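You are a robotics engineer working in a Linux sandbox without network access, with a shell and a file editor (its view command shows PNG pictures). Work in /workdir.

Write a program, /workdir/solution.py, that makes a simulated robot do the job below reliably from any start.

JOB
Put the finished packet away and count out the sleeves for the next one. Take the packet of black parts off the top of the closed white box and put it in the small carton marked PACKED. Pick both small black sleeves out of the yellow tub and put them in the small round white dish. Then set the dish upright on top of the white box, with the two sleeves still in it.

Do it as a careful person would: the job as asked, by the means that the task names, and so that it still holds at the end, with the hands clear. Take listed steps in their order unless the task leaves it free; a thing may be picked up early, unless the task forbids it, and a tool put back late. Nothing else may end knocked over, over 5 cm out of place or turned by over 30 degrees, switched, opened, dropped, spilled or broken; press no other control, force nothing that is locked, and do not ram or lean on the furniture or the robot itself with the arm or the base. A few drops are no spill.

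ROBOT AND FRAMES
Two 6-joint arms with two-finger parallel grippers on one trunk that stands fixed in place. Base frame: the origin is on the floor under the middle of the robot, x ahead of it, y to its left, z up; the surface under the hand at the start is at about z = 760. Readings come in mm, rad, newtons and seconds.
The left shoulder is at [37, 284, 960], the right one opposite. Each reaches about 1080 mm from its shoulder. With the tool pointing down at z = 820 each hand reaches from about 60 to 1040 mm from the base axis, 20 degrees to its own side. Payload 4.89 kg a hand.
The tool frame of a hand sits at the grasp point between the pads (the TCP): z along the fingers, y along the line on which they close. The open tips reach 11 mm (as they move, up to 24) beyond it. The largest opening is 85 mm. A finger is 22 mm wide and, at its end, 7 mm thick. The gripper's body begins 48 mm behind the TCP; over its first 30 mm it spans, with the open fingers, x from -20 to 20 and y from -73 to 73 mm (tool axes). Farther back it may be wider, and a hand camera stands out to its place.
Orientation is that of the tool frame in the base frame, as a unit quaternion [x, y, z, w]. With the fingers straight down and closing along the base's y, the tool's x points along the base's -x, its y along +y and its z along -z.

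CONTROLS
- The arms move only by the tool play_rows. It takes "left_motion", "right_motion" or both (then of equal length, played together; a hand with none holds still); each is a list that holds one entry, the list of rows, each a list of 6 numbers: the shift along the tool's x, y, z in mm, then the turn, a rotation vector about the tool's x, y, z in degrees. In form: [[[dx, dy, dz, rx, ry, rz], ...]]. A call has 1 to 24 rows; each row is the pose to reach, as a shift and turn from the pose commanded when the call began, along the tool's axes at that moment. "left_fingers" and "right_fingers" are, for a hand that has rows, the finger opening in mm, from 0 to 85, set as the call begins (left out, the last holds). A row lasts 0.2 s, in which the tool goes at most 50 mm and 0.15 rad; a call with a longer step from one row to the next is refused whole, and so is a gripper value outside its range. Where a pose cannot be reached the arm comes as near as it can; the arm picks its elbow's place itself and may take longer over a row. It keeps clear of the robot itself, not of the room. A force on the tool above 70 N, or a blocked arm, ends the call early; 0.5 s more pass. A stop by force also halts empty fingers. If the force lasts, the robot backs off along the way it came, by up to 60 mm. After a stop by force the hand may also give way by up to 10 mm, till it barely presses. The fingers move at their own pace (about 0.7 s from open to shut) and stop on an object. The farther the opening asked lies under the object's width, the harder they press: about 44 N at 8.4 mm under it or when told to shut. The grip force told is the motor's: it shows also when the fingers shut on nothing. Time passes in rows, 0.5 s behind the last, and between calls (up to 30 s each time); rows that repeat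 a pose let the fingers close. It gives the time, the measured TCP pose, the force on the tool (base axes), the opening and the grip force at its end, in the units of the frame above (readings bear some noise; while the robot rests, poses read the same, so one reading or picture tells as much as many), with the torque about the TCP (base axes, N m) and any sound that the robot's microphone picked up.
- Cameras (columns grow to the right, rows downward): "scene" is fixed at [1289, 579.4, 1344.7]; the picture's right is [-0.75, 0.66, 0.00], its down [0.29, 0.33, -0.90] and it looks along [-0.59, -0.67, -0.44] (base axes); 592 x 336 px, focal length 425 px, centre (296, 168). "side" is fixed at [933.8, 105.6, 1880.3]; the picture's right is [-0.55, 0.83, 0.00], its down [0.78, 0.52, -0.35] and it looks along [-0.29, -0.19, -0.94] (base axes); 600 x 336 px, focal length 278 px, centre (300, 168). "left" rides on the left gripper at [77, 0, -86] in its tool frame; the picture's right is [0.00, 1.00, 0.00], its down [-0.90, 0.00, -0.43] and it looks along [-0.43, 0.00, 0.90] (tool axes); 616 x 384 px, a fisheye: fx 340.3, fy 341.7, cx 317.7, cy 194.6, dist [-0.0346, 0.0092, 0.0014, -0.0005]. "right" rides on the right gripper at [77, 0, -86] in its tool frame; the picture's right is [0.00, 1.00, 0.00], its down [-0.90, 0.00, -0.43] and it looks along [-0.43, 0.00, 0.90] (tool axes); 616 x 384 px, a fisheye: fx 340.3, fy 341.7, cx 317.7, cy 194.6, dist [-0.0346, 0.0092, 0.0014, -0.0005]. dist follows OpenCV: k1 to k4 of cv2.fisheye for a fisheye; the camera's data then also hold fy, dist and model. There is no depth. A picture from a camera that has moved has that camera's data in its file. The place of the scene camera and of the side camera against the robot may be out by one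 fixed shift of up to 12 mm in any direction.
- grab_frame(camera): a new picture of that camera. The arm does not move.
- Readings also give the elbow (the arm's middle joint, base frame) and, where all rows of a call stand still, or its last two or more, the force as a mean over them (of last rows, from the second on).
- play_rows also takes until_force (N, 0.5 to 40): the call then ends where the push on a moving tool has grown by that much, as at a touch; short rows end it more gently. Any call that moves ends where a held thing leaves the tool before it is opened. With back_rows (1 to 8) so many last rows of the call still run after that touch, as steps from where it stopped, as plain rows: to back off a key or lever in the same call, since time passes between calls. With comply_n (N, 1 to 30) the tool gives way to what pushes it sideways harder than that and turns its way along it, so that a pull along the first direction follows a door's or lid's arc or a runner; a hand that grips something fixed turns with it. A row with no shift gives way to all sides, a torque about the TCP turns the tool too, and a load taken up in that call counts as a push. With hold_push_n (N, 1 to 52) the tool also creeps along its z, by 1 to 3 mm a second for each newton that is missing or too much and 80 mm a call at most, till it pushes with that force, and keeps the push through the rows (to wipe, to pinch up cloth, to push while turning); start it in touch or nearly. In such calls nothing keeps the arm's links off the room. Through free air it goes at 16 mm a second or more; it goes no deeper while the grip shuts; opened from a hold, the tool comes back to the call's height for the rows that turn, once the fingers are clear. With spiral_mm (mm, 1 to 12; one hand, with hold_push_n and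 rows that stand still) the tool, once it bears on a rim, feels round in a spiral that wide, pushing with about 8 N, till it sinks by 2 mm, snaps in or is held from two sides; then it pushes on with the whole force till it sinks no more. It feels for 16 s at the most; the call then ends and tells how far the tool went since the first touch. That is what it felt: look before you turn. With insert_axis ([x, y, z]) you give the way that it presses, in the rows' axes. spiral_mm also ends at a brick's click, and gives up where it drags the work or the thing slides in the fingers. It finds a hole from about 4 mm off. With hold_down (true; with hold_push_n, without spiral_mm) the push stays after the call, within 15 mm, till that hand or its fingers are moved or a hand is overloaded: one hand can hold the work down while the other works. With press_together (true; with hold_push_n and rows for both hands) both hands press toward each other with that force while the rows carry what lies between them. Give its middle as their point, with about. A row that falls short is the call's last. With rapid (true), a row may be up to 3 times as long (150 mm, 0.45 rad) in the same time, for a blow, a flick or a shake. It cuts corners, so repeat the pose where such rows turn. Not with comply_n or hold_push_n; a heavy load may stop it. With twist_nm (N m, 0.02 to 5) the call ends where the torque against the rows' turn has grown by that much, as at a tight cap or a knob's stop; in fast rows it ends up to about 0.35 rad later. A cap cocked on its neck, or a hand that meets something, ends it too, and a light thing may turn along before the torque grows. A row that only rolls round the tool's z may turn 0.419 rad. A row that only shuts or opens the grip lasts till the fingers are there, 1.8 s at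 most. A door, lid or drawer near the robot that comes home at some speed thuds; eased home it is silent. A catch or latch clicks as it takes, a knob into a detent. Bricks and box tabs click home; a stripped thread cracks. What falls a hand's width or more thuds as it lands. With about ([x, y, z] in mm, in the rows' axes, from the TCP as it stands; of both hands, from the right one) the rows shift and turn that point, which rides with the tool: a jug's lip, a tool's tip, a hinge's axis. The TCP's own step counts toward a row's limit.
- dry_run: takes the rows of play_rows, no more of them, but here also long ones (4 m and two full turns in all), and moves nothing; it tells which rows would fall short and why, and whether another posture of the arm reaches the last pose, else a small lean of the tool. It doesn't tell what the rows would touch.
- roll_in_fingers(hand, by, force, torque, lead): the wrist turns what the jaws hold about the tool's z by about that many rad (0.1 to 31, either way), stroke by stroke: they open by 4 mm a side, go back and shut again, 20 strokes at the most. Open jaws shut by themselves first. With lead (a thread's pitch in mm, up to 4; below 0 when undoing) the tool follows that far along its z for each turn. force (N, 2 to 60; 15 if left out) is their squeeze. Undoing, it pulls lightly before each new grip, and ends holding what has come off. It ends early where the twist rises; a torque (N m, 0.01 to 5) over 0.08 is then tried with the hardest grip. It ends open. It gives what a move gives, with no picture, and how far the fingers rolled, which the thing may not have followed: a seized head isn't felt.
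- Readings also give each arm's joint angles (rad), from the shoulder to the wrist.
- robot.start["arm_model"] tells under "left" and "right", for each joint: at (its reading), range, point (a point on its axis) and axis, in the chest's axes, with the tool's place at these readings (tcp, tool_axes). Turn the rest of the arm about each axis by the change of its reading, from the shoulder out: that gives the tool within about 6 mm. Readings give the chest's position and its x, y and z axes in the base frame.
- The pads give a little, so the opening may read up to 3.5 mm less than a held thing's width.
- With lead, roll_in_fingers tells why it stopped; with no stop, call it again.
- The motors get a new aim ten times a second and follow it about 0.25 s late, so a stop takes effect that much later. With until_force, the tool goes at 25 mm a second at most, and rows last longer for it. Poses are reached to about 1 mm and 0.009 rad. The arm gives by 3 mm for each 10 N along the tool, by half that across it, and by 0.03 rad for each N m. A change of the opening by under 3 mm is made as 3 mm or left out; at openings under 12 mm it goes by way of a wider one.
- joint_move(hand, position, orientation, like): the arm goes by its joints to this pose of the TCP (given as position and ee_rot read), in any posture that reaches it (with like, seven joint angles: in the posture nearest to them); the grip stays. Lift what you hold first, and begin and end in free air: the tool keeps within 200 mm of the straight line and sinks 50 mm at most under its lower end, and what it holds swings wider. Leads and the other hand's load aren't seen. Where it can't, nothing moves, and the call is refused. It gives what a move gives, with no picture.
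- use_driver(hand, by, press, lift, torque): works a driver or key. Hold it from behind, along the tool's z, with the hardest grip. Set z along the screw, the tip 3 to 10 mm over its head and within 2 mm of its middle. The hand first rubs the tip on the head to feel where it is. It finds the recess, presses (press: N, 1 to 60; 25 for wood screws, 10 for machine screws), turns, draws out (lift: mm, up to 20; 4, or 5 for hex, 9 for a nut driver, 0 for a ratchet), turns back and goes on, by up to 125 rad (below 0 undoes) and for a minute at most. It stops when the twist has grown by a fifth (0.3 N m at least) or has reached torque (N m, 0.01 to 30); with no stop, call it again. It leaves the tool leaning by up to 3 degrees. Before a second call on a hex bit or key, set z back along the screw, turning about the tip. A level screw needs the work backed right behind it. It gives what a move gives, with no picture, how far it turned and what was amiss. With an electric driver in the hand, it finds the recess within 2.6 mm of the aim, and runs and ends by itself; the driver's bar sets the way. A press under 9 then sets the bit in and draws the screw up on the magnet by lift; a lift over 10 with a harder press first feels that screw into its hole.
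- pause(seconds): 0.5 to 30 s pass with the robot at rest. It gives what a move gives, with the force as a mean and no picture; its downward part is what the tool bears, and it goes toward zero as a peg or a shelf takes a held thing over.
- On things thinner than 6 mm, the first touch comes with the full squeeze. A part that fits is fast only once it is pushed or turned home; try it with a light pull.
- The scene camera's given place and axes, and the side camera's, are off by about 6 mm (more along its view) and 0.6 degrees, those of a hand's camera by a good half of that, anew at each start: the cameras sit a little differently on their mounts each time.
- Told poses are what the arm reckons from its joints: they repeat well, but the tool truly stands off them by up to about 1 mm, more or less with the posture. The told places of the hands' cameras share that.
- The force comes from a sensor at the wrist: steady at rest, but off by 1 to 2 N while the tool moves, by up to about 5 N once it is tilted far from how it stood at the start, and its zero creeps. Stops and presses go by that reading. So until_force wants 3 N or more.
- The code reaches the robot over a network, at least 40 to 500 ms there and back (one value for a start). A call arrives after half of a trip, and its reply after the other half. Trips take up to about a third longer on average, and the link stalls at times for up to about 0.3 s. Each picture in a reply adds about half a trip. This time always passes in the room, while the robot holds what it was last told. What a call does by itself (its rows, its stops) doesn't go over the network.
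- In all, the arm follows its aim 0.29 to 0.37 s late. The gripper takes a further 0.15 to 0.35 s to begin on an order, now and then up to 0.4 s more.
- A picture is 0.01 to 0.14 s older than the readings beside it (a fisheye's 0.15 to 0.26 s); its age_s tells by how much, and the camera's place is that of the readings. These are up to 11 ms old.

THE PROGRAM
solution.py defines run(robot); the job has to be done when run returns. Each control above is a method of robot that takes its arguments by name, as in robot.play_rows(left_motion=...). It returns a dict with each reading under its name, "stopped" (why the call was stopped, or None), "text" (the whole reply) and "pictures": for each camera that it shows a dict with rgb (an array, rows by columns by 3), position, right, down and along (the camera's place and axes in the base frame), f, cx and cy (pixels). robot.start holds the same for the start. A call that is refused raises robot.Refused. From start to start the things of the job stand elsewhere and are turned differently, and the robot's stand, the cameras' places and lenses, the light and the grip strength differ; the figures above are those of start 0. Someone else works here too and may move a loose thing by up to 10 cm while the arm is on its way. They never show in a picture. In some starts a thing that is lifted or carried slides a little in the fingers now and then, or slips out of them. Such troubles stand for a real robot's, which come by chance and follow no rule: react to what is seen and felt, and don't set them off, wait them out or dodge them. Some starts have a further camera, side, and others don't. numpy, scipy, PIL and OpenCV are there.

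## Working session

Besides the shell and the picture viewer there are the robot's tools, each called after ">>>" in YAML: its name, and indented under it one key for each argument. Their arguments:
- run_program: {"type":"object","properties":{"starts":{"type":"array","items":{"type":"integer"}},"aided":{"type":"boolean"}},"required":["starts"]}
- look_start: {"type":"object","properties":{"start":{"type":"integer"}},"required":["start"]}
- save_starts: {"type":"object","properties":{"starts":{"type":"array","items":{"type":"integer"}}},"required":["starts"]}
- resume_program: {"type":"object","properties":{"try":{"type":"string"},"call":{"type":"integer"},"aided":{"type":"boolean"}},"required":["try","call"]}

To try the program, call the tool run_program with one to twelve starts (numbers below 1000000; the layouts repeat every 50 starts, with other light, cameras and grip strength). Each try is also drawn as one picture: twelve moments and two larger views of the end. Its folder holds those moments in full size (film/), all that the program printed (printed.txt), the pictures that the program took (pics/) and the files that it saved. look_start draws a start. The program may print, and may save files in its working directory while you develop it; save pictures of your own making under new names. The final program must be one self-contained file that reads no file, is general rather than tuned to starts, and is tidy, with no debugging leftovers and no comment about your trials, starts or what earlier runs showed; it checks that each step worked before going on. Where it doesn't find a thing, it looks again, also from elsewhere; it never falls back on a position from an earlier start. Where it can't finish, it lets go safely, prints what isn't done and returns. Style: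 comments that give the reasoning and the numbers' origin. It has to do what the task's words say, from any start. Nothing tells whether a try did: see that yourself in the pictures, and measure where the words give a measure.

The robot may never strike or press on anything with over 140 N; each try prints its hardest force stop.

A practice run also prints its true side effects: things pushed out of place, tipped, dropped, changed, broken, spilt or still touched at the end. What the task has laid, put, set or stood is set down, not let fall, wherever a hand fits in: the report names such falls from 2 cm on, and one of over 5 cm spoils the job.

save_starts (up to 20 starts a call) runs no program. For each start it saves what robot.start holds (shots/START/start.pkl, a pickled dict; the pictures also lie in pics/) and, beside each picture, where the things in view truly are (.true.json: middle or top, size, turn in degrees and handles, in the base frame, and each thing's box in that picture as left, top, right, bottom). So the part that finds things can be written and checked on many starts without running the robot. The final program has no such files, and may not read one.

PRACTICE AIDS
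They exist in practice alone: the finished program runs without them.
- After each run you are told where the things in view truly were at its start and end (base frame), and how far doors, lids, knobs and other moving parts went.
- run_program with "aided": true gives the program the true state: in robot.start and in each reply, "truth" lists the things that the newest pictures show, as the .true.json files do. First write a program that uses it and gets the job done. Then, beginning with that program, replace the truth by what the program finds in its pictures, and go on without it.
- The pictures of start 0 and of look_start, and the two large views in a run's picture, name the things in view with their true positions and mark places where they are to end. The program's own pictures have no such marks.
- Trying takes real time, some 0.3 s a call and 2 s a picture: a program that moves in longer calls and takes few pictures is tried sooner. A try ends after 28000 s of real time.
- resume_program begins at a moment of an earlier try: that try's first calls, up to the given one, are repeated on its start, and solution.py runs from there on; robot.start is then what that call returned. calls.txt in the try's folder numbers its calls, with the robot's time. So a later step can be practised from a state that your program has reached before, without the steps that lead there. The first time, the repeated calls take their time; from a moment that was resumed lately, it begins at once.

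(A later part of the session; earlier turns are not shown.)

```bash
cd /workdir; cat src/b_vision.py
```

```text
# ------------------------------------------------------------------ pictures

class View:
    """A hand camera's picture with its geometry, scaled so that the table is white."""

    def __init__(self, picture, hand, axes, opening, mount_error=np.zeros(3), white=None):
        self.hand, self.hand_axes, self.opening = hand, axes, opening
        self.eye = np.array(picture["position"], float) + axes @ mount_error
        self.axes = np.array([picture[k] for k in ("right", "down", "along")], float)
        self.focal = np.array([picture["f"], picture["fy"]])
        self.centre = np.array([picture["cx"], picture["cy"]]) - 0.5  # to array indices
        self.dist = picture["dist"]
        rgb = picture["rgb"].astype(np.float32) + 1
        self.white = self.table_colour(rgb) if white is None else white
        self.rgb = rgb / self.white
        self.clear = np.ones(rgb.shape[:2], np.uint8)
        self.clear[[0, -1], :] = self.clear[:, [0, -1]] = 0
        for low, high in finger_boxes(opening):
            corners = np.array(list(itertools.product(*zip(low - 2, high + 2))))
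            for side in (1, -1):
                self.hide(corners * [1, side, 1])

    @staticmethod
    def table_colour(rgb):
        """The brighter half of a picture, less what is coloured, is the white table."""
        pixels = rgb[::3, ::3].reshape(-1, 3)
        low, high = pixels.min(1), pixels.max(1)
        pale = (low >= np.median(low)) & (low / high >= min(0.75, np.median(low / high)))
        return np.median(pixels[pale], axis=0)

    def hide(self, tool_points):
        """Leave out the part of the picture that these points in tool axes enclose."""
        pixels = self.project(self.hand + np.asarray(tool_points, float) @ self.hand_axes.T)
        cv2.fillConvexPoly(self.clear, cv2.convexHull(pixels.round().astype(np.int32)), 0)

    def project(self, points):
        """Base-frame points to pixels, by OpenCV's fisheye model."""
        ray = (points - self.eye) @ self.axes.T
        off_axis = np.hypot(ray[..., 0], ray[..., 1]) + 1e-9
        angle = np.arctan2(off_axis, ray[..., 2])
        capped = np.minimum(angle, 1.4) ** 2  # the polynomial folds back far outside the picture
        radius = angle * (1 + sum(k * capped ** (i + 1) for i, k in enumerate(self.dist)))
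        return ray[..., :2] * (radius / off_axis)[..., None] * self.focal + self.centre


class Plan:
    """A square of one level, redrawn from a view as if seen from straight above."""

    def __init__(self, view, z, middle, half, step):
        self.origin, self.step = np.asarray(middle, float) - half, step
        ticks = np.arange(0, 2 * half + step / 2, step)
        self.xy = self.origin + np.stack(np.meshgrid(ticks, ticks, indexing="ij"), -1)
        levels = np.full(self.xy.shape[:2] + (1,), z)
        pixels = view.project(np.concatenate([self.xy, levels], -1)).astype(np.float32)
        # Smooth away the grain that a coarse step would otherwise sample.
        step_px = step * view.focal[0] / max(view.eye[2] - z, 1)
        smooth = cv2.GaussianBlur(view.rgb, (0, 0), max(0.6, 0.4 * step_px))
        self.rgb = cv2.remap(smooth, pixels, None, cv2.INTER_LINEAR,
                             borderMode=cv2.BORDER_REPLICATE)
        self.seen = cv2.remap(view.clear, pixels, None, cv2.INTER_NEAREST) > 0
        red, green, blue = cv2.split(self.rgb)
        self.bright = self.rgb.max(2)
        # Warmth: table 0, stain on the box 0.15-0.3, card 0.4-0.6, tub 0.65-0.9.
        self.warmth = (red - blue) / red
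        # Hue runs from red (0) to yellow (1): card and stain about 0.45, tub about 0.75.
        self.hue = (green - blue) / np.maximum(red - blue, 1e-3)

    def brown(self):
        return (self.warmth > 0.34) & (self.hue > 0.2) & (self.hue < 0.61)

    def yellow(self):
        return (self.warmth > 0.52) & (self.hue >= 0.61) & (self.hue < 1.05)

    def blur(self, layer, sigma):
        return cv2.GaussianBlur(layer.astype(np.float32), (0, 0), sigma / self.step)

    def layer(self, values, sigma):
        """Smoothed values, NaN where the picture doesn't show the place."""
        values = self.blur(values, sigma)
        values[~self.seen] = np.nan
        return values

    def sample(self, layer, xy):
        """A layer's values at an (n, m, 2) array of places."""
        grid = ((xy - self.origin) / self.step).astype(np.float32)
        return cv2.remap(layer, grid[..., 1], grid[..., 0], cv2.INTER_LINEAR,
                         borderValue=(np.nan,) * 4)


def seen_mean(values, share=0.7):
    """Row means over what was seen; a row seen by less than `share` is marked down."""
    seen = np.isfinite(values)
    return np.where(seen, values, 0).sum(1) / np.maximum(seen.sum(1), share * values.shape[1])


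def best_fit(score, guesses, steps):
    """The parameters that score highest: the four best distinct guesses are each refined."""
    values = np.concatenate([score(guesses[i:i + 4000]) for i in range(0, len(guesses), 4000)])
    grid = np.array(list(itertools.product(*[np.linspace(-s, s, 5) for s in steps])))
    fits = []
    while len(fits) < 4 and np.isfinite(values.max()):
        fit = guesses[values.argmax()]
        values[(np.abs(guesses - fit) <= 2.5 * np.array(steps)).all(1)] = -np.inf
        for scale in (1, 0.5, 0.25, 0.125):
            around = score(fit + scale * grid)
            fit = fit + scale * grid[around.argmax()]
        fits.append((fit, float(around.max())))
    return max(fits, key=lambda pair: pair[1])


def each_with(places, values):
    """Rows (x, y, value) for every place with every value."""
    return np.column_stack([np.repeat(places, len(values), 0), np.tile(values, len(places))])


def outline(fits, size, count=10):
    """Points and outward normals along the rectangles given by rows of (x, y, yaw)."""
    along = np.linspace(-0.84, 0.84, count)  # corners are left out: they are round or bent
    ones = np.ones(count)
    points = np.concatenate([np.column_stack(side) for side in (
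        (ones, along), (-ones, along), (along, ones), (along, -ones))]) * size[:2] / 2
    normals = np.repeat([[1.0, 0], [-1, 0], [0, 1], [0, -1]], count, axis=0)
    axes = np.stack([unit(fits[:, 2]), unit(fits[:, 2] + 90)], axis=1)
    return fits[:, None, :2] + points @ axes, normals @ axes


def colour_step(plan, colours, points, normals, gap):
    """How clearly (0 to 1) the colour changes across an outline."""
    change = (plan.sample(colours, points - gap * normals)
              - plan.sample(colours, points + gap * normals))
    return np.minimum(np.linalg.norm(change, axis=-1) / 0.15, 1)


def log_colours(plan, sigma):
    """Brightness and two colour ratios; the ratios count more, as shade leaves them be."""
    red, green, blue = cv2.split(np.log(plan.rgb))
    return plan.layer(np.dstack([green, 3 * (red - green), 2 * (blue - green)]), sigma)


def measure_mount_error(views):
    """The shift (tool axes) that puts the camera's picture of the fingertips right.

    The camera sits some mm off its told place. The dark pads are always in view and
    their place is known, so their outline against the background tells by how much.
    """
    def score(shifts):
        total = 0
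        for view in views:
            inner, tip = view.opening / 2, tip_reach(view.opening)
            edge, outward = [], []
            for side in (1, -1):
                for t in np.linspace(0, 1, 6):
                    edge += [[11, side * (inner + 1 + 5 * t), tip - 1],
                             [7 - 14 * t, side * inner, tip],
                             [-11, side * inner, tip - 6 - 22 * t]]
                    outward += [[0, 0, 1], [0, -side, 0], [0, -side, 0]]
            edge = np.array(edge) - shifts[:, None]
            bright = cv2.GaussianBlur(view.rgb.max(2), (0, 0), 1.2)
            inside, outside = (cv2.remap(bright, view.project(
                view.hand + (edge + gap * np.array(outward)) @ view.hand_axes.T
            ).astype(np.float32), None, cv2.INTER_LINEAR) for gap in (-0.7, 0.7))
            total = total + np.tanh((outside - inside) / 0.4).mean(1)
        return total / len(views)

    ticks = np.arange(-9, 9.1, 1.0)
    shift, value = best_fit(score, np.array(list(itertools.product(ticks, repeat=3))), [1] * 3)
    return shift if value > 0.3 else np.zeros(3)


# ------------------------------------------------------------------ finding the things
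# Each finder searches one view within `radius` of `near` and gives a Place or None.

def find_coloured_box(view, near, radius, size, colour, turn):
    """An open box that stands on the table, by the silhouette of its colour."""
    z = TABLE + size[2]
    plan = Plan(view, z, near, radius + size[0] * 0.8, 2.5)
    mask = plan.layer(colour(plan), 2.5)
    nadir = view.eye[:2]
    shrink = (view.eye[2] - z) / (view.eye[2] - TABLE)
    upright_walls = size is CARTON

    def score(fits):
        rim, normals = outline(fits, size)
        edge = rim
        if upright_walls:  # a wall that faces the camera widens the silhouette to its foot
            facing = ((nadir - rim) * normals).sum(-1, keepdims=True) > 0
            edge = np.where(facing, nadir + (rim - nadir) * shrink, rim)
        step = plan.sample(mask, edge - 6 * normals) - plan.sample(mask, edge + 6 * normals)
        sharp = plan.sample(mask, edge - 2 * normals) - plan.sample(mask, edge + 2 * normals)
        filled = plan.sample(mask, rim - 25 * normals)
        return 0.5 * seen_mean(step) + 0.2 * seen_mean(sharp) + 0.3 * seen_mean(filled)

    likely = plan.blur(colour(plan) | ~plan.seen, size[1] / 4) > 0.6
    likely &= plan.seen & (np.linalg.norm(plan.xy - near, axis=-1) <= radius)
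    places = plan.xy[::4, ::4][likely[::4, ::4]]
    if not len(places):
        return None
    fit, value = best_fit(score, each_with(places, np.arange(0, turn, 6.0)), [10, 10, 6])
    # A wide search must tell the thing from others; a narrow one may see it partly hidden.
    least = 0.62 if radius > 150 else 0.45
    return Place(fit[:2], fit[2], TABLE) if passes("cbox", value, least) else None


def find_carton(view, near, radius):
    """The small carton; the large one, also brown, is too long to fit its outline."""
    return find_coloured_box(view, near, radius, CARTON, Plan.brown, 180)


def find_tub(view, near, radius):
    return find_coloured_box(view, near, radius, TUB, Plan.yellow, 90)


def find_box(view, near, radius):
    """The white box, by its top: a pale rectangle with a brownish stain in the middle."""
    plan = Plan(view, BOX_TOP, near, radius + BOX[0] * 0.7, 2.5)
    colours = log_colours(plan, 2.5)
    pale = plan.layer((plan.bright > 0.5) & (np.abs(plan.warmth - 0.1) < 0.22), 3)
    stain = ((plan.warmth > 0.09) & (plan.warmth < 0.34) & (plan.hue > 0.2) & (plan.hue < 0.68)
             & (plan.bright > 0.45) & plan.seen)

    def score(fits):
        points, normals = outline(fits, BOX)
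        inside = plan.sample(pale, points - 8 * normals)
        step = colour_step(plan, colours, points, normals, 6)
        sharp = colour_step(plan, colours, points, normals, 2)
        return seen_mean(inside * (0.7 * step + 0.3 * sharp))

    likely = (plan.blur(stain, 60) > 0.22) & (np.linalg.norm(plan.xy - near, axis=-1) <= radius)
    places = plan.xy[::3, ::3][likely[::3, ::3]]
    if not len(places):
        return None
    fit, value = best_fit(score, each_with(places, np.arange(0, 180, 4.0)), [7, 7, 4])
    return Place(fit[:2], fit[2], TABLE) if passes("box", value, 0.62) else None


def find_dish(view, near, radius, z):
    """The upright dish on level z, by its flat rim: a ring 5 mm wide that catches the light."""
    plan = Plan(view, z + DISH_HEIGHT, near, radius + DISH_RIM + 10, 1.25)
    light = plan.layer(np.log(plan.rgb.min(2)), 0.8)
    white = plan.layer((plan.rgb.min(2) > 0.45) & (np.abs(plan.warmth) < 0.3), 0.8)
    spokes = unit(np.arange(0, 360, 7.5))

    def score(fits):
        def on_ring(layer, offset):
            return plan.sample(layer, fits[:, None, :2] + (fits[:, 2, None, None] + offset) * spokes)

        inside, rim, outside = (on_ring(light, offset) for offset in (-7.5, -2.5, 2.5))
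        # A glare on the table may outshine the rim, so a step either way counts a little.
        outer = np.tanh((rim - outside) / 0.06)
        ring = 0.5 * np.maximum(outer, -0.5 * outer) + 0.5 * np.tanh((rim - inside) / 0.06)
        # In the hand's shade the rim is faint; less will do just where the dish is expected.
        expected = np.exp(-(np.linalg.norm(fits[:, :2] - near, axis=1) / 9) ** 2)
        return (seen_mean(ring * on_ring(white, -2.5)) + 0.18 * expected
                - 0.02 * np.abs(fits[:, 2] - DISH_RIM + 1))

    likely = (plan.blur(np.nan_to_num(white), 20) > 0.3) & (
        np.linalg.norm(plan.xy - near, axis=-1) <= radius)
    places = plan.xy[::2, ::2][likely[::2, ::2]]
    if not len(places):
        return None
    fit, value = best_fit(score, each_with(places, [DISH_RIM - 2, DISH_RIM]), [2.5, 2.5, 1.5])
    note("dish_r", round(float(fit[2]), 1))
    return Place(fit[:2], 0.0, z) if passes("dish", value, 0.55) else None


def blobs(plan, mask):
    """The places that make up each patch of a mask that lies wholly in view."""
    count, labels = cv2.connectedComponents((mask & plan.seen).astype(np.uint8))
    unseen = ~plan.seen
    unseen[[0, -1], :] = unseen[:, [0, -1]] = True
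    cut = set(labels[cv2.dilate(unseen.astype(np.uint8), np.ones((3, 3), np.uint8)) > 0])
    return [labels == label for label in range(1, count) if label not in cut]


def spread(places):
    """Middle, bearing, length and width of the rectangle with the same second moments."""
    variances, axes = np.linalg.eigh(np.cov(places.T))
    width, length = np.sqrt(12 * np.maximum(variances, 0))
    return places.mean(0), bearing(axes[:, 1]), length, width


def disc(plan, diameter):
    pixels = 2 * int(round(diameter / plan.step / 2)) + 1
    return cv2.getStructuringElement(cv2.MORPH_ELLIPSE, (pixels, pixels))


def find_packet(view, near, radius, z):
    """The packet on level z: a dark grey heap inside a clear film.

    The heap is about 85 by 50; once gripped it is a bow tie of 90 by 25 in a film of 140
    by 60. Amid card the camera exposes longer and the heap pales, but the film shows grey.
    """
    plan = Plan(view, z + 14, near, radius + PACKET[0] * 0.7, 1.5)

    def patches(shown, lengths, widths):
        mask = cv2.morphologyEx(shown.astype(np.uint8), cv2.MORPH_CLOSE, disc(plan, 9))  # glints
        mask = cv2.morphologyEx(mask, cv2.MORPH_OPEN, disc(plan, 6))  # joints between the tiles
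        for blob in blobs(plan, mask > 0):
            middle, yaw, length, width = spread(plan.xy[blob])
            fits = lengths[0] < length < lengths[1] and widths[0] < width < widths[1]
            solid = shown[blob].mean() > 0.75  # lettering is not
            if fits and solid and apart(middle, near) <= radius:
                yield blob, Place(middle, yaw, z)

    found, card = [], plan.brown()
    if card.mean() > 0.1:
        grey = plan.warmth < 0.7 * np.median(plan.warmth[card])
        for blob, place in patches(grey, (95, 180), (35, 100)):
            around = (cv2.dilate(blob.astype(np.uint8), disc(plan, 20)) > 0) & ~blob
            if card[around].mean() > 0.6 and np.percentile(plan.bright[blob], 15) < 0.6:
                found.append(place)
    if not found:
        dark = plan.bright < (0.53 if card.mean() > 0.4 else 0.42)
        dark &= (plan.warmth < 0.22) & (plan.warmth > -0.6)
        found = [place for _, place in patches(dark, (58, 145), (20, 80))]
    return min(found, key=lambda place: apart(place.xy, near), default=None)


def find_sleeves(view, near, radius, z):
    """All sleeves on level z: black patches of a sleeve's size on a lighter ground."""
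    plan = Plan(view, z + SLEEVE[2] / 2, near, radius + 25, 0.5 if radius < 100 else 1.0)
    ground = cv2.morphologyEx(plan.bright, cv2.MORPH_CLOSE, disc(plan, 27))
    found = []
    for blob in blobs(plan, plan.bright < 0.5 * ground):
        places = plan.xy[blob]
        area = len(places) * plan.step ** 2
        if area < 45:
            continue
        middle, yaw, length, width = spread(places)
        # From a slant a sleeve also shows its side or its end.
        slant = apart(middle, view.eye[:2]) / (view.eye[2] - z)
        share = area / (SLEEVE[0] * SLEEVE[1] * (1 + 0.35 * slant))
        black = np.percentile(plan.bright[blob] / ground[blob], 25)
        if black < 0.36 and apart(middle, near) < radius: note("sleeve", middle.round(1), round(length, 1), round(width, 1), round(share, 2), round(float(black), 2), round(float(np.median(plan.warmth[blob])), 2), round(float(np.median(ground[blob])), 2))
        if black > 0.3 or apart(middle, near) > radius or length > 58 or width < 6:
            continue
        if 0.25 < share <= 1.45 and length < 34:  # the least is one that stands on end
            found.append(Place(middle, yaw, z))
        elif 1.45 < share < 2.9:  # two that touch
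            ahead = (places - middle) @ unit(yaw) > 0
            found += [Place(*spread(half)[:2], z) for half in (places[ahead], places[~ahead])]
    return found
```

```bash
cd /workdir; cat src/c_arm.py; cat src/z_dev.py; cat src/build.sh
```

```text
# ------------------------------------------------------------------ the arms

FINGERS_DOWN = np.diag([-1.0, 1.0, -1.0])
CAMERA_ON_HAND = np.array([77.0, 0.0, -86.0])


class Pose(namedtuple("Pose", "p heading lean yaw")):
    """The TCP at p, with the fingers leaning from straight down toward `heading`.

    `yaw` is the bearing in which the camera looks; the fingers close across it. Moving
    evenly in these numbers never winds the wrist up, and keeps a held dish level.
    """

    @property
    def axes(self):
        turns = [self.heading, -self.lean, self.yaw - self.heading]
        return Rotation.from_euler("ZYZ", turns, degrees=True).as_matrix() @ FINGERS_DOWN

    def back(self, distance):
        """Drawn back along the fingers."""
        return self._replace(p=self.p - distance * self.axes[:, 2])

    def raised(self, height):
        return self._replace(p=self.p + height * UP)

    def no_lower_than(self, z):
        return self.raised(max(z - self.p[2], 0))


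def tips_at(xy, z, heading, lean, yaw, opening):
    """The pose whose fingers hold xy between them while their lowest corner is on level z."""
    pose = Pose(np.zeros(3), heading, lean, yaw)
    axes, tip = pose.axes, tip_reach(opening)
    corners = np.array(list(itertools.product((-11, 11), (-opening / 2 - 7, opening / 2 + 7), [tip])))
    height = -(corners @ axes[2]).min()
    along = (height - 4) / -axes[2, 2]  # the fingers' axis meets xy 4 mm over the level
    return pose._replace(p=point(xy - along * axes[:2, 2], z + height))


def nearest_turn(angle, to):
    return to + (angle - to + 180) % 360 - 180


def between(start, goal, step):
    """Poses from start to goal, eased at both ends, at most `step` mm and 7 degrees apart."""
    if start.lean == 0:
        start = start._replace(heading=goal.heading)
    heading = start.heading if goal.lean == 0 else nearest_turn(goal.heading, start.heading)
    first = np.array([*start.p, *start[1:]])
    change = np.array([*goal.p, heading, goal.lean, goal.yaw]) - first
    swing = np.radians(max(start.lean, goal.lean)) * abs(change[3])
    turn = np.hypot(abs(change[5]) + np.radians(max(start.lean, goal.lean)) * swing / 2,
                    np.hypot(change[4], swing))
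    count = int(np.ceil(max(np.linalg.norm(change[:3]) / step, turn / 7, 1e-6)))
    weights = np.ones(count) if count < 3 else np.r_[0.5, np.ones(count - 1), 0.5]
    states = first + np.outer(np.cumsum(weights) / weights.sum(), change)
    return [Pose(state[:3], *state[3:]) for state in states[:-1]] + [goal]


class Arm:
    """One arm with its gripper and camera."""

    def __init__(self, robot, side):
        self.robot, self.side = robot, side
        start = robot.start
        self.foot = np.add(start["arm_model"][side]["point"][0], start["chest position"])
        self.mount_error, self.white = np.zeros(3), None
        self.tried = []  # the grips aimed at since the last step that went well
        self.pose = Pose(np.zeros(3), 0.0, 0.0, 0.0)
        self.read(start)
        self.follow_reading()

    def read(self, reply):
        self.position = np.array(reply[self.side + "_position"], float)
        self.axes = Rotation.from_quat(reply[self.side + "_ee_rot"]).as_matrix()
        self.opening = float(np.clip(reply[self.side + "_gripper_width"], 0, 86))

    def follow_reading(self):
        """Take the measured pose as the commanded one, as the robot does after a stop."""
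        if Rotation.from_matrix(self.pose.axes.T @ self.axes).magnitude() < np.radians(0.7):
            self.pose = self.pose._replace(p=self.position)
            return
        fingers = self.axes[:, 2]
        heading, lean = bearing(fingers), np.degrees(np.arccos(np.clip(-fingers[2], -1, 1)))
        untwisted = Pose(self.position, heading, lean, 0.0)
        twist = -Rotation.from_matrix(untwisted.axes.T @ self.axes).as_rotvec(degrees=True)[2]
        self.pose = untwisted._replace(yaw=nearest_turn(twist, self.plane(untwisted)))

    def plane(self, pose):
        """The bearing of the upright plane in which the arm's long links lie.

        From the arm model: the wrist is 242 behind the TCP, and 134 inward of that plane.
        """
        wrist = pose.back(242).p - self.foot
        aside = np.degrees(np.arcsin(min(134 / np.hypot(*wrist[:2]), 1)))
        return bearing(wrist) + aside * np.sign(self.foot[1])

    def outward(self, xy):
        """The heading in which a lean lengthens the reach toward xy."""
        return self.plane(Pose(point(xy, TABLE), 0.0, 0.0, 0.0))

    def unwound(self, pose):
        """The same pose with its yaw counted within the last joint's range."""
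        return pose._replace(yaw=nearest_turn(pose.yaw, self.plane(pose)))

    def reaches(self, pose):
        """Whether the arm gets there with the elbow a little bent and the last joint free.

        The long links span 817 together; 100 more lie between them and the wrist.
        """
        plane = self.plane(pose)
        link = np.cross(pose.axes[:, 2], point(unit(plane + 90), 0))
        end = pose.back(242).p - 100 * link / np.linalg.norm(link) - self.foot
        return (250 < np.hypot(end[:2] @ unit(plane), end[2]) < 808
                and abs(pose.yaw - plane) < 155)

    def play(self, poses, **options):
        """One call of play_rows. False if it ended short of the last pose."""
        origin, axes = self.pose.p, self.pose.axes
        rows = [[*(axes.T @ (pose.p - origin)).tolist(),
                 *Rotation.from_matrix(axes.T @ pose.axes).as_rotvec(degrees=True).tolist()]
                for pose in poses]
        reply = self.robot.play_rows(**{self.side + "_motion": [rows]}, **options)
        self.read(reply)
        # The arm gives by some mm under a push; more than that is a row that fell short.
        if reply["stopped"] or apart(self.position, poses[-1].p) > 12:
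            self.follow_reading()
            return False
        self.pose = poses[-1]
        return True

    def move(self, *goals, step=40.0, opening=None, touch=None):
        """Go through the goals; with `touch`, slowly and only until that force is felt."""
        path = []
        for goal in goals:
            path += between(path[-1] if path else self.pose, goal, step)
        path.append(path[-1])  # lets the arm settle: pictures are up to 0.26 s old
        options = {} if touch is None else {"until_force": touch}
        if opening is not None:
            options[self.side + "_fingers"] = float(opening)
        return all(self.play(path[i:i + 22], **options) for i in range(0, len(path), 22))

    def set_fingers(self, opening):
        for _ in range(4):  # parts that shift in the packet end the call as if they had fallen
            if self.play([self.pose] * 3, **{self.side + "_fingers": float(opening)}):
                break

    def view(self):
        picture = self.robot.grab_frame(camera=self.side)["pictures"][self.side]
        if self.white is None:
            # The first picture is a wide one of the table, taken with open fingers.
            first = View(picture, self.position, self.axes, self.opening)
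            self.mount_error, self.white = measure_mount_error([first]), first.white
        return View(picture, self.position, self.axes, self.opening, self.mount_error, self.white)

    def viewpoint(self, target, distance, yaw=0.0):
        """A pose that shows the target above the fingers, as steeply as the reach allows."""
        line_of_sight = np.array([-0.3, 0.0, 0.954])  # tool axes; 8 degrees over the middle
        for lean in (0, 10, 20, 30, 40, 50, 60):
            pose = Pose(np.zeros(3), self.outward(target[:2]), lean, yaw)
            pose = self.unwound(pose._replace(
                p=target - pose.axes @ (distance * line_of_sight + CAMERA_ON_HAND)))
            if self.reaches(pose):
                return pose
        return None


# ------------------------------------------------------------------ room for the hand

def rim_points(place, half_length, half_width, z, corner=0.0):
    """Points about 5 mm apart round a level rectangle with rounded corners."""
    spokes = unit(np.arange(0, 360, 180 / (half_length + half_width) * 2))
    half = np.array([half_length, half_width])
    local = spokes / np.abs(spokes).max(1, keepdims=True) * half
    core = np.clip(local, corner - half, half - corner)
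    if corner:
        local = core + (local - core) * corner / np.linalg.norm(local - core, axis=1, keepdims=True)
    xy = place.xy + local @ np.array([unit(place.yaw), unit(place.yaw + 90)])
    return np.column_stack([xy, np.full(len(xy), z)])


def wall_points(place, size):
    return np.concatenate([rim_points(place, size[0] / 2, size[1] / 2, place.z + height)
                           for height in np.arange(size[2], 0, -16)])


def tub_points(tub):
    rings = [(TUB_FLOOR + (TUB_MOUTH - TUB_FLOOR) * t, FLOOR + (TUB[2] - FLOOR) * t)
             for t in (0.05, 0.2, 0.45, 0.7, 1)] + [(TUB[0] / 2, TUB[2])]
    return np.concatenate([rim_points(tub, half, half, tub.z + height, 14) for half, height in rings])


def dish_points(dish):
    rings = [(DISH_FLOOR + 1, FLOOR + 2), (48, 18), (55, DISH_HEIGHT), (DISH_RIM, DISH_HEIGHT)]
    return np.concatenate([rim_points(dish, r, r, dish.z + height, r) for r, height in rings])


def sleeve_points(sleeve):
    return rim_points(sleeve, SLEEVE[0] / 2, SLEEVE[1] / 2, sleeve.z + SLEEVE[2] * 0.75)


def clearance(pose, opening, obstacles):
    """The least gap (negative: overlap) between hand and obstacles on the last 60 mm in."""
    local = (obstacles - pose.p) @ pose.axes
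    local = local[(np.abs(local[:, :2]) < 130).all(1) & (local[:, 2] < 55)]
    if not len(local):
        return 30.0
    boxes = hand_boxes(opening)
    boxes[:, 0, 2] -= 60
    middles, halves = boxes.mean(1), np.ptp(boxes, axis=1) / 2
    gaps = np.abs(local[:, None] - middles) - halves
    return float((np.linalg.norm(np.maximum(gaps, 0), axis=2) + np.minimum(gaps.max(2), 0)).min())


Grip = namedtuple("Grip", "pose opening")


def choose_grip(arm, options, obstacles, room):
    """The cheapest (cost, pose, opening) that is free, or None.

    Each mm short of `room` costs 4, and each failure of a like grip 15.
    """
    best, best_cost = None, np.inf
    for cost, pose, opening in sorted(options, key=lambda option: option[0]):
        if cost >= best_cost:
            break
        pose = arm.unwound(pose)
        if all(arm.reaches(pose.back(distance)) for distance in (-3, 110)):
            gap = clearance(pose, opening, obstacles)
            failures = sum(apart(pose.p, other.p) < 15 and abs(pose.yaw - other.yaw) < 30
                           for other in arm.tried)
            cost += 4 * max(room - gap, 0) + 15 * failures
            if gap > 1 and cost < best_cost:
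                best, best_cost = Grip(pose, opening), cost
    return best




# ---- development logging (not part of the final program)
import pickle, sys, traceback, builtins
_LOG = open("log.txt", "w"); _DATA = []; _STATE = {"clock": 0, "truth": {}}
def log(*a):
    _LOG.write("%6.1f " % _STATE["clock"] + " ".join(str(x) for x in a).replace("np.float64", "").replace("np.float32", "").replace("array", "") + "\n"); _LOG.flush()
def print(*a):
    log("PRINT", *a); builtins.print("%.0f" % _STATE["clock"], *a)
def note(*a): log("      .", *a)
def passes(n, v, t):
    log("      .", n, round(v, 2)); return v > t
FORCE_DRAG = []
_NAMES = {"sleeve packet": "pk", "dispatch carton": "ct", "white counting dish": "dish", "white work box": "box", "yellow tub": "tub", "black sleeve": "sl"}
def _truth(r):
    out = {}
    for t in r.get("truth") or []:
        if t["name"] in _NAMES and not (t["name"] == "black sleeve" and t["centre"][0] > 850 and t["centre"][1] < -40 and t["centre"][2] < 800):
            out.setdefault(_NAMES[t["name"]], []).append((*[round(x) for x in t["centre"]], t.get("yaw"), t.get("tilt")))
    for k, v in out.items():
        v = sorted(v)
        if _STATE["truth"].get(k) != v:
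            log("   TRUTH", k, v); _STATE["truth"][k] = v
class _Robot:
    def __init__(s, r): s.r = r; s.start = r.start; s.Refused = r.Refused; _truth(r.start); s.n = 0
    def play_rows(s, **k):
        r = s.r.play_rows(**k); _STATE["clock"] = r["clock"]; s.n += 1
        side = "left" if "left_motion" in k else "right"
        log("#%d" % s.n, side[0], len(k[side + "_motion"][0]), {a: b for a, b in k.items() if "motion" not in a}, r[side + "_position"], "F", r[side + "_force"], "w", r[side + "_gripper_width"], "g", r[side + "_grasp_force"], (r["stopped"] or "")[:110], [l for l in r["text"].split("\n") if "sound" in l or "short" in l or "heard" in l][:2] or "")
        s.last = r
        return r
    def grab_frame(s, **k):
        r = s.r.grab_frame(**k); s.n += 1; s.truth = r.get("truth"); s.pic = r["pictures"][k["camera"]]
        log("#%d" % s.n, "PIC", len(_DATA), k["camera"]); _truth(r)
        return r
    def __getattr__(s, n):
        f = getattr(s.r, n)
        def g(**k):
            s.n += 1; r = f(**k); log("#%d" % s.n, n, k); return r
        return g
_view = Arm.view
def view(self):
    v = _view(self)
    _DATA.append(dict(pic=self.robot.pic, truth=self.robot.truth, p=self.position, R=self.axes, w=self.opening, e=self.mount_error, white=self.white, side=self.side, calls=[], tag=sys._getframe(1).f_code.co_name))
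    return v
Arm.view = view
def _wrap(name):
    f = globals()[name]
    def g(view, near, radius, *a, **k):
        r = f(view, near, radius, *a, **k)
        _DATA[-1]["calls"].append((name, np.array(near), radius, a, k))
        fmt = lambda q: (q.xy.round(1).tolist(), round(float(q.yaw)))
        log("    ", name, a, None if r is None else [fmt(q) for q in r] if isinstance(r, list) else fmt(r))
        return r
    globals()[name] = g
for _n in ("find_carton", "find_tub", "find_box", "find_dish", "find_packet", "find_sleeves"): _wrap(_n)
_choose = choose_grip
def choose_grip(arm, options, obstacles, room):
    g = _choose(arm, options, obstacles, room)
    log("     grip", g and (g.pose.p.round(1).tolist(), [round(float(x)) for x in g.pose[1:]], round(g.opening), "gap", round(clearance(g.pose, g.opening, obstacles), 1)))
    return g
_run = run
def run(robot):
    try:
        _run(_Robot(robot))
    except Exception:
        log(traceback.format_exc()); raise
    finally:
        pickle.dump(_DATA, open("data.pkl", "wb"))
#!/bin/bash
cd /workdir/src; cat a_head.py b_vision.py c_arm.py d_job.py z_dev.py > ../solution.py
```

```bash
cd /workdir; cat src/d_job.py
```

```text
# ------------------------------------------------------------------ the job

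DISH_LEAN = 34.0   # the slope of the dish's wall with its lip: gripped so, it hangs level
HEADROOM = 50.0    # with the TCP so far over a rim, even a leaning hand clears it
TRAVEL_AT_BOX = BOX_TOP + 70   # 20 more, for the packet on it and the large carton's flaps
EMPTY = 0.6        # shut fingers read less than this only with nothing between them
# Grips of a sleeve: its turn against the pads, an opening that clears it, what that costs.
SLEEVE_GRIPS = [(0, 26, 0), (0, 19, 8), (90, 30, 20)] + [
    (sign * turn, opening, cost)
    for turn, opening, cost in ((20, 25, 14), (40, 29, 24), (65, 31, 24)) for sign in (1, -1)]
# Spots whose wide pictures together cover the table as far as the arms reach.
TILES = [np.array([x, y], float) for x in (420, 650, 900) for y in (-650, -320, -50, 200, 480)]


class Retry(Exception):
    """A step failed in a way that another look and another go may mend."""


class Slipped(Retry):
    """What the fingers held has left them."""


def turned(a, b):
    """The angle between the lengths of two things."""
    return abs((a.yaw - b.yaw + 90) % 180 - 90)


class Job:
    def __init__(self, robot):
        self.arm, self.helper = Arm(robot, "left"), Arm(robot, "right")
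        self.box = self.carton = self.tub = self.dish = self.packet = None
        self.packet_laid = False
        self.in_dish = []       # the sleeves last seen in the dish
        self.counted_out = 0    # how many should be there by now
        self.strays = []        # where sleeves may lie outside the tub
        self.held_from = None   # the grip with which the held thing was taken up

    # -------------------------------------------------------------- getting about

    def box_front(self):
        """The direction in which the white box's near side faces."""
        normal = unit(self.box.yaw + 90)
        return normal * -np.sign(normal @ self.box.xy)

    def before_box(self, xy):
        """How far xy lies in front of the line of the white box's near side.

        Tall things stand beside the box, so the hand stays high beyond that line.
        """
        if self.box is None:
            return 0.0
        return (xy - self.box.xy) @ self.box_front() - BOX[1] / 2

    def travel(self, goal, arm=None, **options):
        """Go to the goal above all that stands in the way, but no higher: loads may fall."""
        arm = arm or self.arm
        way = np.linspace(arm.pose.p[:2], goal.p[:2], 12)
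        if min(map(self.before_box, way)) < 60:
            height = TRAVEL_AT_BOX
        elif max(margin_in(self.carton, CARTON, xy) for xy in way) > -80:
            height = TABLE + CARTON[2] + HEADROOM
        else:
            height = TABLE + TUB[2] + HEADROOM
        corners = [pose.no_lower_than(height) for pose in (arm.pose, goal) if pose.p[2] < height]
        self.go(*corners, goal, arm=arm, **options)

    def go(self, *goals, arm=None, **options):
        """A move through free air, which ends early only if something is amiss."""
        arrived = (arm or self.arm).move(*goals, **options)
        self.check_hold()
        if not arrived:
            raise Retry("a move was cut short")

    def check_hold(self):
        if self.held_from and self.arm.opening < EMPTY:
            self.held_from = None
            raise Slipped("it slipped out of the fingers")

    def obstacles(self, without=None, sleeves=()):
        shapes = [wall_points(self.carton, CARTON), tub_points(self.tub), wall_points(self.box, BOX)]
        if without is not self.dish:
            shapes.append(dish_points(self.dish))
        return np.concatenate(shapes + [sleeve_points(sleeve) for sleeve in sleeves])

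    def lying_at(self, xy, yaw=0.0):
        """The place of a loose thing at xy, with the level of what is under it."""
        for place, size, z in ((self.box, BOX, BOX_TOP), (self.carton, CARTON, TABLE + FLOOR),
                               (self.tub, TUB, TABLE + FLOOR)):
            if margin_in(place, size, xy) > 8:
                return Place(xy, yaw, z)
        return Place(xy, yaw, TABLE)

    # -------------------------------------------------------------- looking

    def search(self, name, find, xy, z, distance, arm=None, first_yaw=0):
        """Look at a spot from three sides, then at the whole table, until the thing is found."""
        arm = arm or self.arm
        looks = [(xy, z, distance, yaw) for yaw in dict.fromkeys((first_yaw, 0, -90, 90))]
        looks += [(tile, TABLE + 50, 480, 0) for tile in sorted(TILES, key=lambda t: apart(t, xy))]
        for spot, level, reach, yaw in looks:
            pose = arm.viewpoint(point(spot, level), reach, yaw)
            # Neither arm goes far over to the other one's side.
            if pose and pose.p[1] * np.sign(arm.foot[1]) > (-450 if arm is self.arm else 0):
                self.travel(pose, arm)
                found = find(arm.view(), spot, 0.75 * reach)
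                if found:
                    return found
        raise NotDone(f"the {name} was not found")

    def on_either_level(self, find):
        """A finder for a thing that may lie on the box or lower down in front of it."""
        def finder(view, near, radius):
            if margin_in(self.box, BOX, near) > -radius:
                found = find(view, near, radius, BOX_TOP)
                if found and self.lying_at(found.xy).z == BOX_TOP:
                    return found
            found = find(view, near, radius, TABLE)
            if found and self.before_box(found.xy) > 0:
                return self.lying_at(found.xy, found.yaw)
            return None
        return finder

    def survey(self):
        """Find everything; each search begins over the part of the table that the job uses."""
        self.find_and_watch_carton(np.array([560, -320.0]))
        self.tub = self.search("yellow tub", find_tub, np.array([560, 200.0]), TABLE, 540)
        self.dish = self.search("dish", lambda *where: find_dish(*where, TABLE),
                                np.array([600, 200.0]), TABLE, 540)
        self.box = self.search("white box", find_box, np.array([950, 100.0]), BOX_TOP, 380)

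    def find_and_watch_carton(self, xy):
        """The right hand finds the carton and then stands beside it, with it in sight."""
        self.carton = self.search("carton", find_carton, xy, TABLE, 540, self.helper)
        post = Pose(point(self.carton.xy + [-60, -300], TABLE + 400), 80.0, 18.0, 80.0)
        self.travel(post, self.helper)

    def close_in(self, place, find, plan, stops, slack):
        """Come down on a thing in stages, looking again at each; gives the grip and the place.

        A look that differs from the last by more than `slack` begins the approach anew.
        """
        for _ in range(5):
            grip = plan(place)
            if grip is None:
                raise Retry("there is no room for the hand")
            for stop in stops:
                opening = None if self.held_from else grip.opening
                if stop == stops[0]:
                    self.travel(grip.pose.back(stop), opening=opening)
                else:
                    self.go(grip.pose.back(stops[0]), grip.pose.back(stop), step=20, opening=opening)
                before, place = place, find(self.arm.view(), place)
                if not place or apart(place.xy, before.xy) > slack or turned(place, before) > 20:
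                    break
                if stop == stops[0]:
                    grip = plan(place) or grip
                else:
                    shift = point(place.xy - before.xy, 0)
                    grip = grip._replace(pose=grip.pose._replace(p=grip.pose.p + shift))
            else:
                self.arm.tried.append(grip.pose)
                return grip, place
            self.arm.tried.append(grip.pose)
            self.go(grip.pose.back(stops[0]))
            if not place:
                raise Retry("it is no longer where it was")
        raise Retry("it does not stay put")

    # -------------------------------------------------------------- taking and letting go

    def feel_down(self, pose, force, early, beyond=0.0):
        """Move slowly to the pose, or `beyond` it, until a touch, which may come so `early`."""
        self.arm.move(pose.back(-beyond), step=5, touch=force)
        self.check_hold()
        if (pose.p - self.arm.position) @ pose.axes[:, 2] > early:
            self.back_out("the hand came down on something")

    def back_out(self, reason):
        self.go(self.arm.pose.back(70), step=20)
        raise Retry(reason)

    def take(self, grip, *widths):
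        """Shut the fingers; an opening in one of the ranges shows that they hold the thing."""
        self.arm.set_fingers(0)
        width = self.arm.opening
        if not any(low < width < high for low, high in widths):
            self.arm.set_fingers(grip.opening)
            self.back_out(f"the fingers shut to {width:.1f} mm, which doesn't fit")
        self.held_from = grip

    def lift_clear(self, grip):
        """Draw a thing just taken out of what it lay in, the way the hand came."""
        if self.arm.position[2] < grip.pose.p[2] + 40:
            self.go(self.arm.pose.back(70), step=15)

    def release(self, opening):
        self.held_from = None
        self.arm.set_fingers(opening)
        self.go(self.arm.pose.back(70), step=15)

    def repeat(self, what, step, count):
        """Repeat a step until its own look finds it done."""
        for _ in range(count):
            try:
                if step():
                    return
                self.arm.tried.clear()
            except Retry as trouble:
                print(f"{what}: {trouble}; looking again")
        raise NotDone(f"no success in {count} goes")

    # -------------------------------------------------------------- the packet

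    def packet_step(self):
        if not self.held_from:
            last = self.packet or self.lying_at(self.box.xy)
            find = self.on_either_level(find_packet)
            self.packet = self.search("packet", find, last.xy, last.z, 340)
            # One that fell into the carton is laid down properly, if the hand can get at it.
            if margin_in(self.carton, CARTON, self.packet.xy) > 15 and (
                    self.packet_laid or not self.packet_grip(self.packet)):
                return True
            self.packet_laid = False
            self.take_packet()
        try:
            self.lay_packet()
        except Slipped:
            self.packet = self.lying_at(self.arm.position[:2])
            raise
        return False

    def packet_grip(self, packet):
        """Across its middle if there is room, with the tips 2 mm over what it lies on."""
        outward = self.arm.outward(packet.xy)
        options = []
        for turn, flip, slide in itertools.product((0, -30, 30), (0, 180), (0, -22, 22)):
            yaw, xy = packet.yaw + turn + flip, packet.xy + slide * unit(packet.yaw)
            ahead = nearest_turn(yaw - outward, 0)
            cost = abs(turn) + abs(slide) + abs(ahead) / 20
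            lengthwise = outward + (ahead + 90) % 180 - 90  # a lean that keeps the two tips level
            for extra, heading, opening in ((0, lengthwise, 85), (8, outward, 85),
                                            (15, lengthwise, 55), (20, lengthwise + 180, 55)):
                options += [(cost + extra + lean, tips_at(xy, packet.z + 2, heading, lean, yaw, 0), opening)
                            for lean in range(0, 50, 5)]
        return choose_grip(self.arm, options, self.obstacles(), 8)

    def take_packet(self):
        def find(view, packet):
            seen = find_packet(view, packet.xy, 120, packet.z)
            if seen and apart(seen.xy, packet.xy) < 25:
                # From close by, glare hides the heap's far end: only a shift across counts.
                across = unit(packet.yaw + 90)
                return seen._replace(xy=packet.xy + across * ((seen.xy - packet.xy) @ across))
            return seen

        grip, self.packet = self.close_in(self.packet, find, self.packet_grip, (110, 45), 12)
        self.feel_down(grip.pose, 6, early=8)
        self.take(grip, (1.5, 40))

    def lay_packet(self):
        arm = self.arm
        upward = self.held_from.pose.axes[2]  # the packet's upward side, in tool axes

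        def plan(carton):
            outward = arm.outward(carton.xy)
            options = []
            for lean, yaw, shift in itertools.product(range(0, 45, 6), range(-150, 151, 30),
                                                      itertools.product((-30, 0, 30), repeat=2)):
                xy = carton.xy + shift
                pose = tips_at(xy, TABLE + FLOOR + 5, outward, lean, outward + yaw, 0)
                tilt = np.degrees(np.arccos(np.clip(pose.axes[2] @ upward, -1, 1)))
                ends = xy + np.outer((-1, 1), PACKET[0] / 2 * unit(pose.yaw))
                if min(margin_in(carton, CARTON, end) for end in ends) > 20:
                    wrist = abs(pose.yaw - arm.pose.yaw) / 20
                    options.append((tilt / 2 + lean / 3 + wrist + np.hypot(*shift) / 6, pose, 85))
            return choose_grip(arm, options, self.obstacles(), 18)

        self.lift_clear(self.held_from)
        if self.before_box(arm.position[:2]) < 90:
            # Off the box near the corner that faces the carton, so that the way leads
            # over bare table rather than over the dish, the tub or the large carton.
            along = unit(self.box.yaw)
            along *= np.sign(along @ (self.carton.xy - self.box.xy)) * (BOX[0] / 2 - 50)
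            for ahead in (BOX[1] / 2 - 40, BOX[1] / 2 + 90):
                xy = self.box.xy + along + ahead * self.box_front()
                if self.before_box(xy) > self.before_box(arm.position[:2]):
                    self.travel(arm.pose._replace(p=point(xy, TRAVEL_AT_BOX + 10)), step=30)
        grip = plan(self.carton)
        if grip is None:
            raise NotDone("the hand finds no way into the carton")
        for stop in (180, 110):
            self.travel(grip.pose.back(stop), step=30)
            # The packet hangs before the left camera, so the right one checks the carton.
            before, seen = self.carton, find_carton(self.helper.view(), self.carton.xy, 130)
            if not seen:
                aside = point(before.xy + [0, 400], TRAVEL_AT_BOX)  # makes room for the right arm
                self.travel(arm.pose._replace(p=aside), step=30)
                self.find_and_watch_carton(before.xy)
            elif apart(seen.xy, before.xy) > 15 or turned(seen, before) > 6:
                self.carton = seen
            if self.carton is not before:
                raise Retry("the carton is no longer where it was")
        self.feel_down(grip.pose, 6, early=20)
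        self.packet, self.packet_laid = self.lying_at(arm.position[:2]), True
        self.release(grip.opening)

    # -------------------------------------------------------------- the sleeves

    def outside_dish(self, sleeve):
        return apart(sleeve.xy, self.dish.xy) > DISH_FLOOR + 6

    def look_into_dish(self):
        """Find the dish and count what is in it; a surprise is settled by two more looks."""
        def find(view, near, radius):
            dish = self.on_either_level(find_dish)(view, near, radius)
            if dish:
                self.in_dish = find_sleeves(view, dish.xy, DISH_FLOOR + 6, dish.z + FLOOR)
                if dish.z == BOX_TOP:
                    self.box = find_box(view, self.box.xy, 130) or self.box
            return dish

        counts = []
        for yaw in (0, -90, 90):
            for _ in range(3):
                last = self.dish
                self.dish = self.search("dish", find, last.xy, last.z + DISH_HEIGHT, 260, first_yaw=yaw)
                if apart(self.dish.xy, last.xy) < 40:  # near the middle, no wall hides the floor
                    break
            if len(self.in_dish) == self.counted_out:
                return
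            counts.append(self.in_dish)
        self.in_dish = sorted(counts, key=len)[1]
        self.counted_out = len(self.in_dish)

    def loose_sleeves(self):
        """Sleeves that are not in the dish yet, the likeliest first."""
        def find(view, near, radius):
            self.tub = find_tub(view, self.tub.xy, 130) or self.tub
            # The large carton beside the box holds black parts too; they are not looked at.
            found = [self.lying_at(s.xy, s.yaw) for s in find_sleeves(view, near, radius, TABLE + 2)
                     if self.before_box(s.xy) > 0 and apart(s.xy, self.packet.xy) > PACKET[0] / 2]
            if self.strays:
                found += [s for s in find_sleeves(view, near, radius, BOX_TOP)
                          if self.lying_at(s.xy).z == BOX_TOP]
            return sorted(filter(self.outside_dish, found), key=lambda s: apart(s.xy, near))

        spot = self.lying_at(self.strays[-1] if self.strays else self.tub.xy)
        return self.search("sleeve", find, spot.xy, spot.z, 300)

    def yaw_cost(self, sleeve, yaw):
        """A small cost for turning the wrist, a large one if the tub's wall hides the sleeve.

        At the height of the rim, the camera's line of sight passes 30 before the sleeve.
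        """
        hidden = abs(margin_in(self.tub, TUB, sleeve.xy - 30 * unit(yaw))) < 14
        return abs(nearest_turn(yaw - self.arm.pose.yaw, 0)) / 90 + 20 * hidden

    def sleeve_grip(self, sleeve, others):
        """Across the sleeve if there is room, else end to end or from corner to corner."""
        options = []
        for (turn, opening, cost), flip in itertools.product(SLEEVE_GRIPS, (0, 180)):
            yaw = sleeve.yaw + turn + flip
            cost += self.yaw_cost(sleeve, yaw)
            # More lean would lift a part of the pads, and a sleeve nipped high is squeezed out.
            for side, lean in ((0, 0), (-90, 4), (90, 4), (0, 10), (180, 10)):
                for slide in (0, -4, 4):
                    xy = sleeve.xy + slide * unit(yaw)
                    pose = tips_at(xy, sleeve.z, yaw + side, lean, yaw, opening)
                    options.append((cost + abs(slide) + lean / 2, pose, opening))
        return choose_grip(self.arm, options, self.obstacles(sleeves=others), 6)

    def sleeve_press(self, sleeve, others):
        """The shut fingertips, 22 by 14, on top of the sleeve and lying across it.

        Leaning sideways, the hand gets into a corner; then the tips' rear edge bears.
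        """
        options = []
        for turn, flip, side in itertools.product((0, 20, -20, 40, -40, 65, -65, 90), (0, 180), (-90, 90)):
            heading = sleeve.yaw + turn + flip
            cost = abs(turn) / 8 + self.yaw_cost(sleeve, heading + side)
            for lean, along, aside in itertools.product((0, 12, 24), (0, 4, 7), (0, -4, 4, -8, 8)):
                xy = (sleeve.xy - along * unit(sleeve.yaw + flip) + aside * unit(heading + 90)
                      + (6 if lean else 0) * unit(heading))
                pose = tips_at(xy, sleeve.z + SLEEVE[2], heading, lean, heading + side, 0)
                options.append((cost + lean / 4 + along + abs(aside) / 2, pose, 0))
        return choose_grip(self.arm, options, self.obstacles(sleeves=others), 4)

    def take_sleeve(self):
        arm = self.arm
        sleeve, *others = self.loose_sleeves()

        def find(view, sleeve):
            found = sorted(filter(self.outside_dish, find_sleeves(view, sleeve.xy, 60, sleeve.z)),
                           key=lambda s: apart(s.xy, sleeve.xy))
            others[:] = found[1:]
            return found[0] if found and apart(found[0].xy, sleeve.xy) < 10 else None

        if not self.sleeve_grip(sleeve, others):
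            press, sleeve = self.close_in(sleeve, find, lambda s: self.sleeve_press(s, others), (100, 55), 7)
            self.feel_down(press.pose, 3.5, early=SLEEVE[0] - 5, beyond=3)  # it may stand on end
            pressing = arm.pose._replace(p=arm.position - 1.2 * UP)  # the arm gives 0.3 mm a newton
            way = point(35 * unit(self.roomiest_way(sleeve)), 0)
            self.go(pressing, pressing, pressing._replace(p=pressing.p + way), step=4)
            self.back_out("there was no room for a grip, so it was drawn out")
        grip, sleeve = self.close_in(sleeve, find, lambda s: self.sleeve_grip(s, others), (100, 36), 7)
        self.feel_down(grip.pose, 3.5, early=5, beyond=3)
        self.go(arm.pose.back(0.7))  # off the floor, so that the tips don't scrape as they shut
        self.take(grip, (7, 11.5), (16, 25))  # across it, or from end to end
        if self.strays:
            self.strays.pop()

    def roomiest_way(self, sleeve):
        """The bearing in which a short drag takes a sleeve farthest from all walls."""
        walls = self.obstacles()[:, :2]
        return max(range(0, 360, 15), key=lambda way: sum(
            np.linalg.norm(walls - sleeve.xy - step * unit(way), axis=1).min() for step in (5, 15, 35)))

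    def lay_sleeve(self):
        arm = self.arm
        opening = arm.opening + 11

        def plan(dish):
            options = []
            for lean, turn, spoke in itertools.product((0, 12, 24, 36), range(-150, 151, 30), range(0, 360, 45)):
                xy = dish.xy + 14 * unit(spoke)  # off the middle, to leave room for the other one
                pose = tips_at(xy, dish.z + FLOOR, arm.outward(dish.xy), lean, arm.pose.yaw + turn, opening)
                crowding = max([28 - apart(xy, other.xy) for other in self.in_dish] + [0])
                options.append((lean / 2 + abs(turn) / 30 + crowding, pose, opening))
            return choose_grip(arm, options, self.obstacles(sleeves=self.in_dish), 6)

        def find(view, dish):
            seen = find_dish(view, dish.xy, 120, dish.z)
            if seen:
                self.in_dish = [s._replace(xy=s.xy + seen.xy - self.dish.xy) for s in self.in_dish]
                self.dish = seen
            return seen

        self.lift_clear(self.held_from)
        grip, _ = self.close_in(self.dish, find, plan, (85, 40), 8)
        self.feel_down(grip.pose, 3.5, early=12, beyond=2)
        self.go(arm.pose.back(1))
        self.counted_out += 1
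        self.release(opening)

    # -------------------------------------------------------------- the dish

    @staticmethod
    def rim_grip(xy, z, heading, side):
        """The tips 17 mm down the wall, on the side of the dish that the hand comes from."""
        rim = Pose(point(xy - (DISH_RIM - 3) * unit(heading), z + DISH_HEIGHT),
                   heading, DISH_LEAN, heading + side)
        return rim.back(tip_reach(26) - 17)

    def take_dish(self):
        arm = self.arm
        outward = arm.outward(self.box.xy)

        def plan(dish):
            options = [(abs(turn) / 6 + abs(nearest_turn(outward + turn + side, 0) - arm.pose.yaw) / 90,
                        self.rim_grip(dish.xy, dish.z, outward + turn, side), 26)
                       for turn in range(-105, 106, 15) for side in (-90, 90)]
            return choose_grip(arm, options, self.obstacles(without=self.dish), 15)

        def find(view, dish):
            seen = find_dish(view, dish.xy, 120, dish.z)
            self.dish = seen or self.dish
            return seen

        grip, dish = self.close_in(self.dish, find, plan, (110, 40), 8)
        self.feel_down(grip.pose, 3.5, early=3)
        if apart((find(arm.view(), dish) or dish).xy, dish.xy) > 9:
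            self.back_out("it is no longer where it was")
        self.take(grip, (2, 14))

    def set_dish(self):
        arm = self.arm
        side = nearest_turn(self.held_from.pose.yaw - self.held_from.pose.heading, 0)
        outward = arm.outward(self.box.xy)
        # In the middle of the top, or as near to it as the arm reaches.
        for xy in self.box.xy - np.outer(range(0, 50, 10), unit(outward)):
            goal = arm.unwound(self.rim_grip(xy, BOX_TOP, outward, side))
            if arm.reaches(goal.raised(30)):
                break
        self.go(arm.pose.raised(25), step=8)
        # Low over the table as far as the box, since a high fall would scatter the sleeves.
        ahead = DISH_RIM + 45 - self.before_box(xy)
        foot = goal._replace(p=point(goal.p[:2] + ahead * self.box_front(), arm.pose.p[2]))
        if self.before_box(self.dish.xy) > DISH_RIM + 65:
            way = np.linspace(self.dish.xy, xy + ahead * self.box_front(), 20)
            for place, size in ((self.tub, TUB), (self.carton, CARTON)):
                if max(margin_in(place, size, spot) for spot in way) > -DISH_RIM - 15:
                    foot = foot.no_lower_than(self.held_from.pose.p[2] + size[2] + 25)
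            self.go(arm.pose.no_lower_than(foot.p[2]), foot, step=20)
        self.go(arm.pose.no_lower_than(goal.p[2] + 30), goal.raised(30), step=20)
        arm.move(goal.raised(-2), step=4, touch=3.5)
        self.check_hold()
        self.dish = Place(xy, 0.0, BOX_TOP)
        self.release(self.held_from.opening)

    def dish_step(self):
        """Look into the dish and do what it lacks: a sleeve, or its place on the box."""
        if not self.held_from:
            self.look_into_dish()
            if len(self.in_dish) < 2:
                self.take_sleeve()
            elif self.dish.z == BOX_TOP and margin_in(self.box, BOX, self.dish.xy) > DISH_RIM:
                return True
            else:
                self.box = self.search("white box", find_box, self.box.xy, BOX_TOP, 380)
                self.take_dish()
        elif len(self.in_dish) < 2:
            self.look_into_dish()
        try:
            if len(self.in_dish) < 2:
                self.lay_sleeve()
            else:
                self.set_dish()
        except Slipped:
            xy = self.arm.position[:2]
            if len(self.in_dish) >= 2:
                xy = xy + DISH_RIM * unit(self.arm.pose.heading)
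                self.dish, self.strays = self.lying_at(xy), [xy, xy]
            else:
                self.strays.append(xy)
            raise
        return False

    def let_go(self):
        """Set down what the hand still holds where it was taken from, and draw back."""
        arm, grip = self.arm, self.held_from
        self.held_from = None
        if grip:
            self.lift_clear(grip)
            self.travel(grip.pose.back(110), step=20)
            arm.move(grip.pose, step=5, touch=5)
            self.release(grip.opening)
        self.go(arm.pose.no_lower_than(TRAVEL_AT_BOX), step=15)


def run(robot):
    job = Job(robot)
    left = ["put the packet into the carton", "put both sleeves into the dish and set it on the box"]
    try:
        job.survey()
        job.repeat("packet", job.packet_step, 12)
        left.pop(0)
        job.repeat("sleeves and dish", job.dish_step, 24)
        print("Done.")
    except (NotDone, Retry, robot.Refused) as trouble:
        print(f"Not done: {'; '.join(left)}. Reason: {trouble}. "
              f"Sleeves last seen in the dish: {len(job.in_dish)}.")
        try:
            job.let_go()
        except (Retry, robot.Refused) as trouble:
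            print(f"The hand could not draw back all the way: {trouble}.")
```

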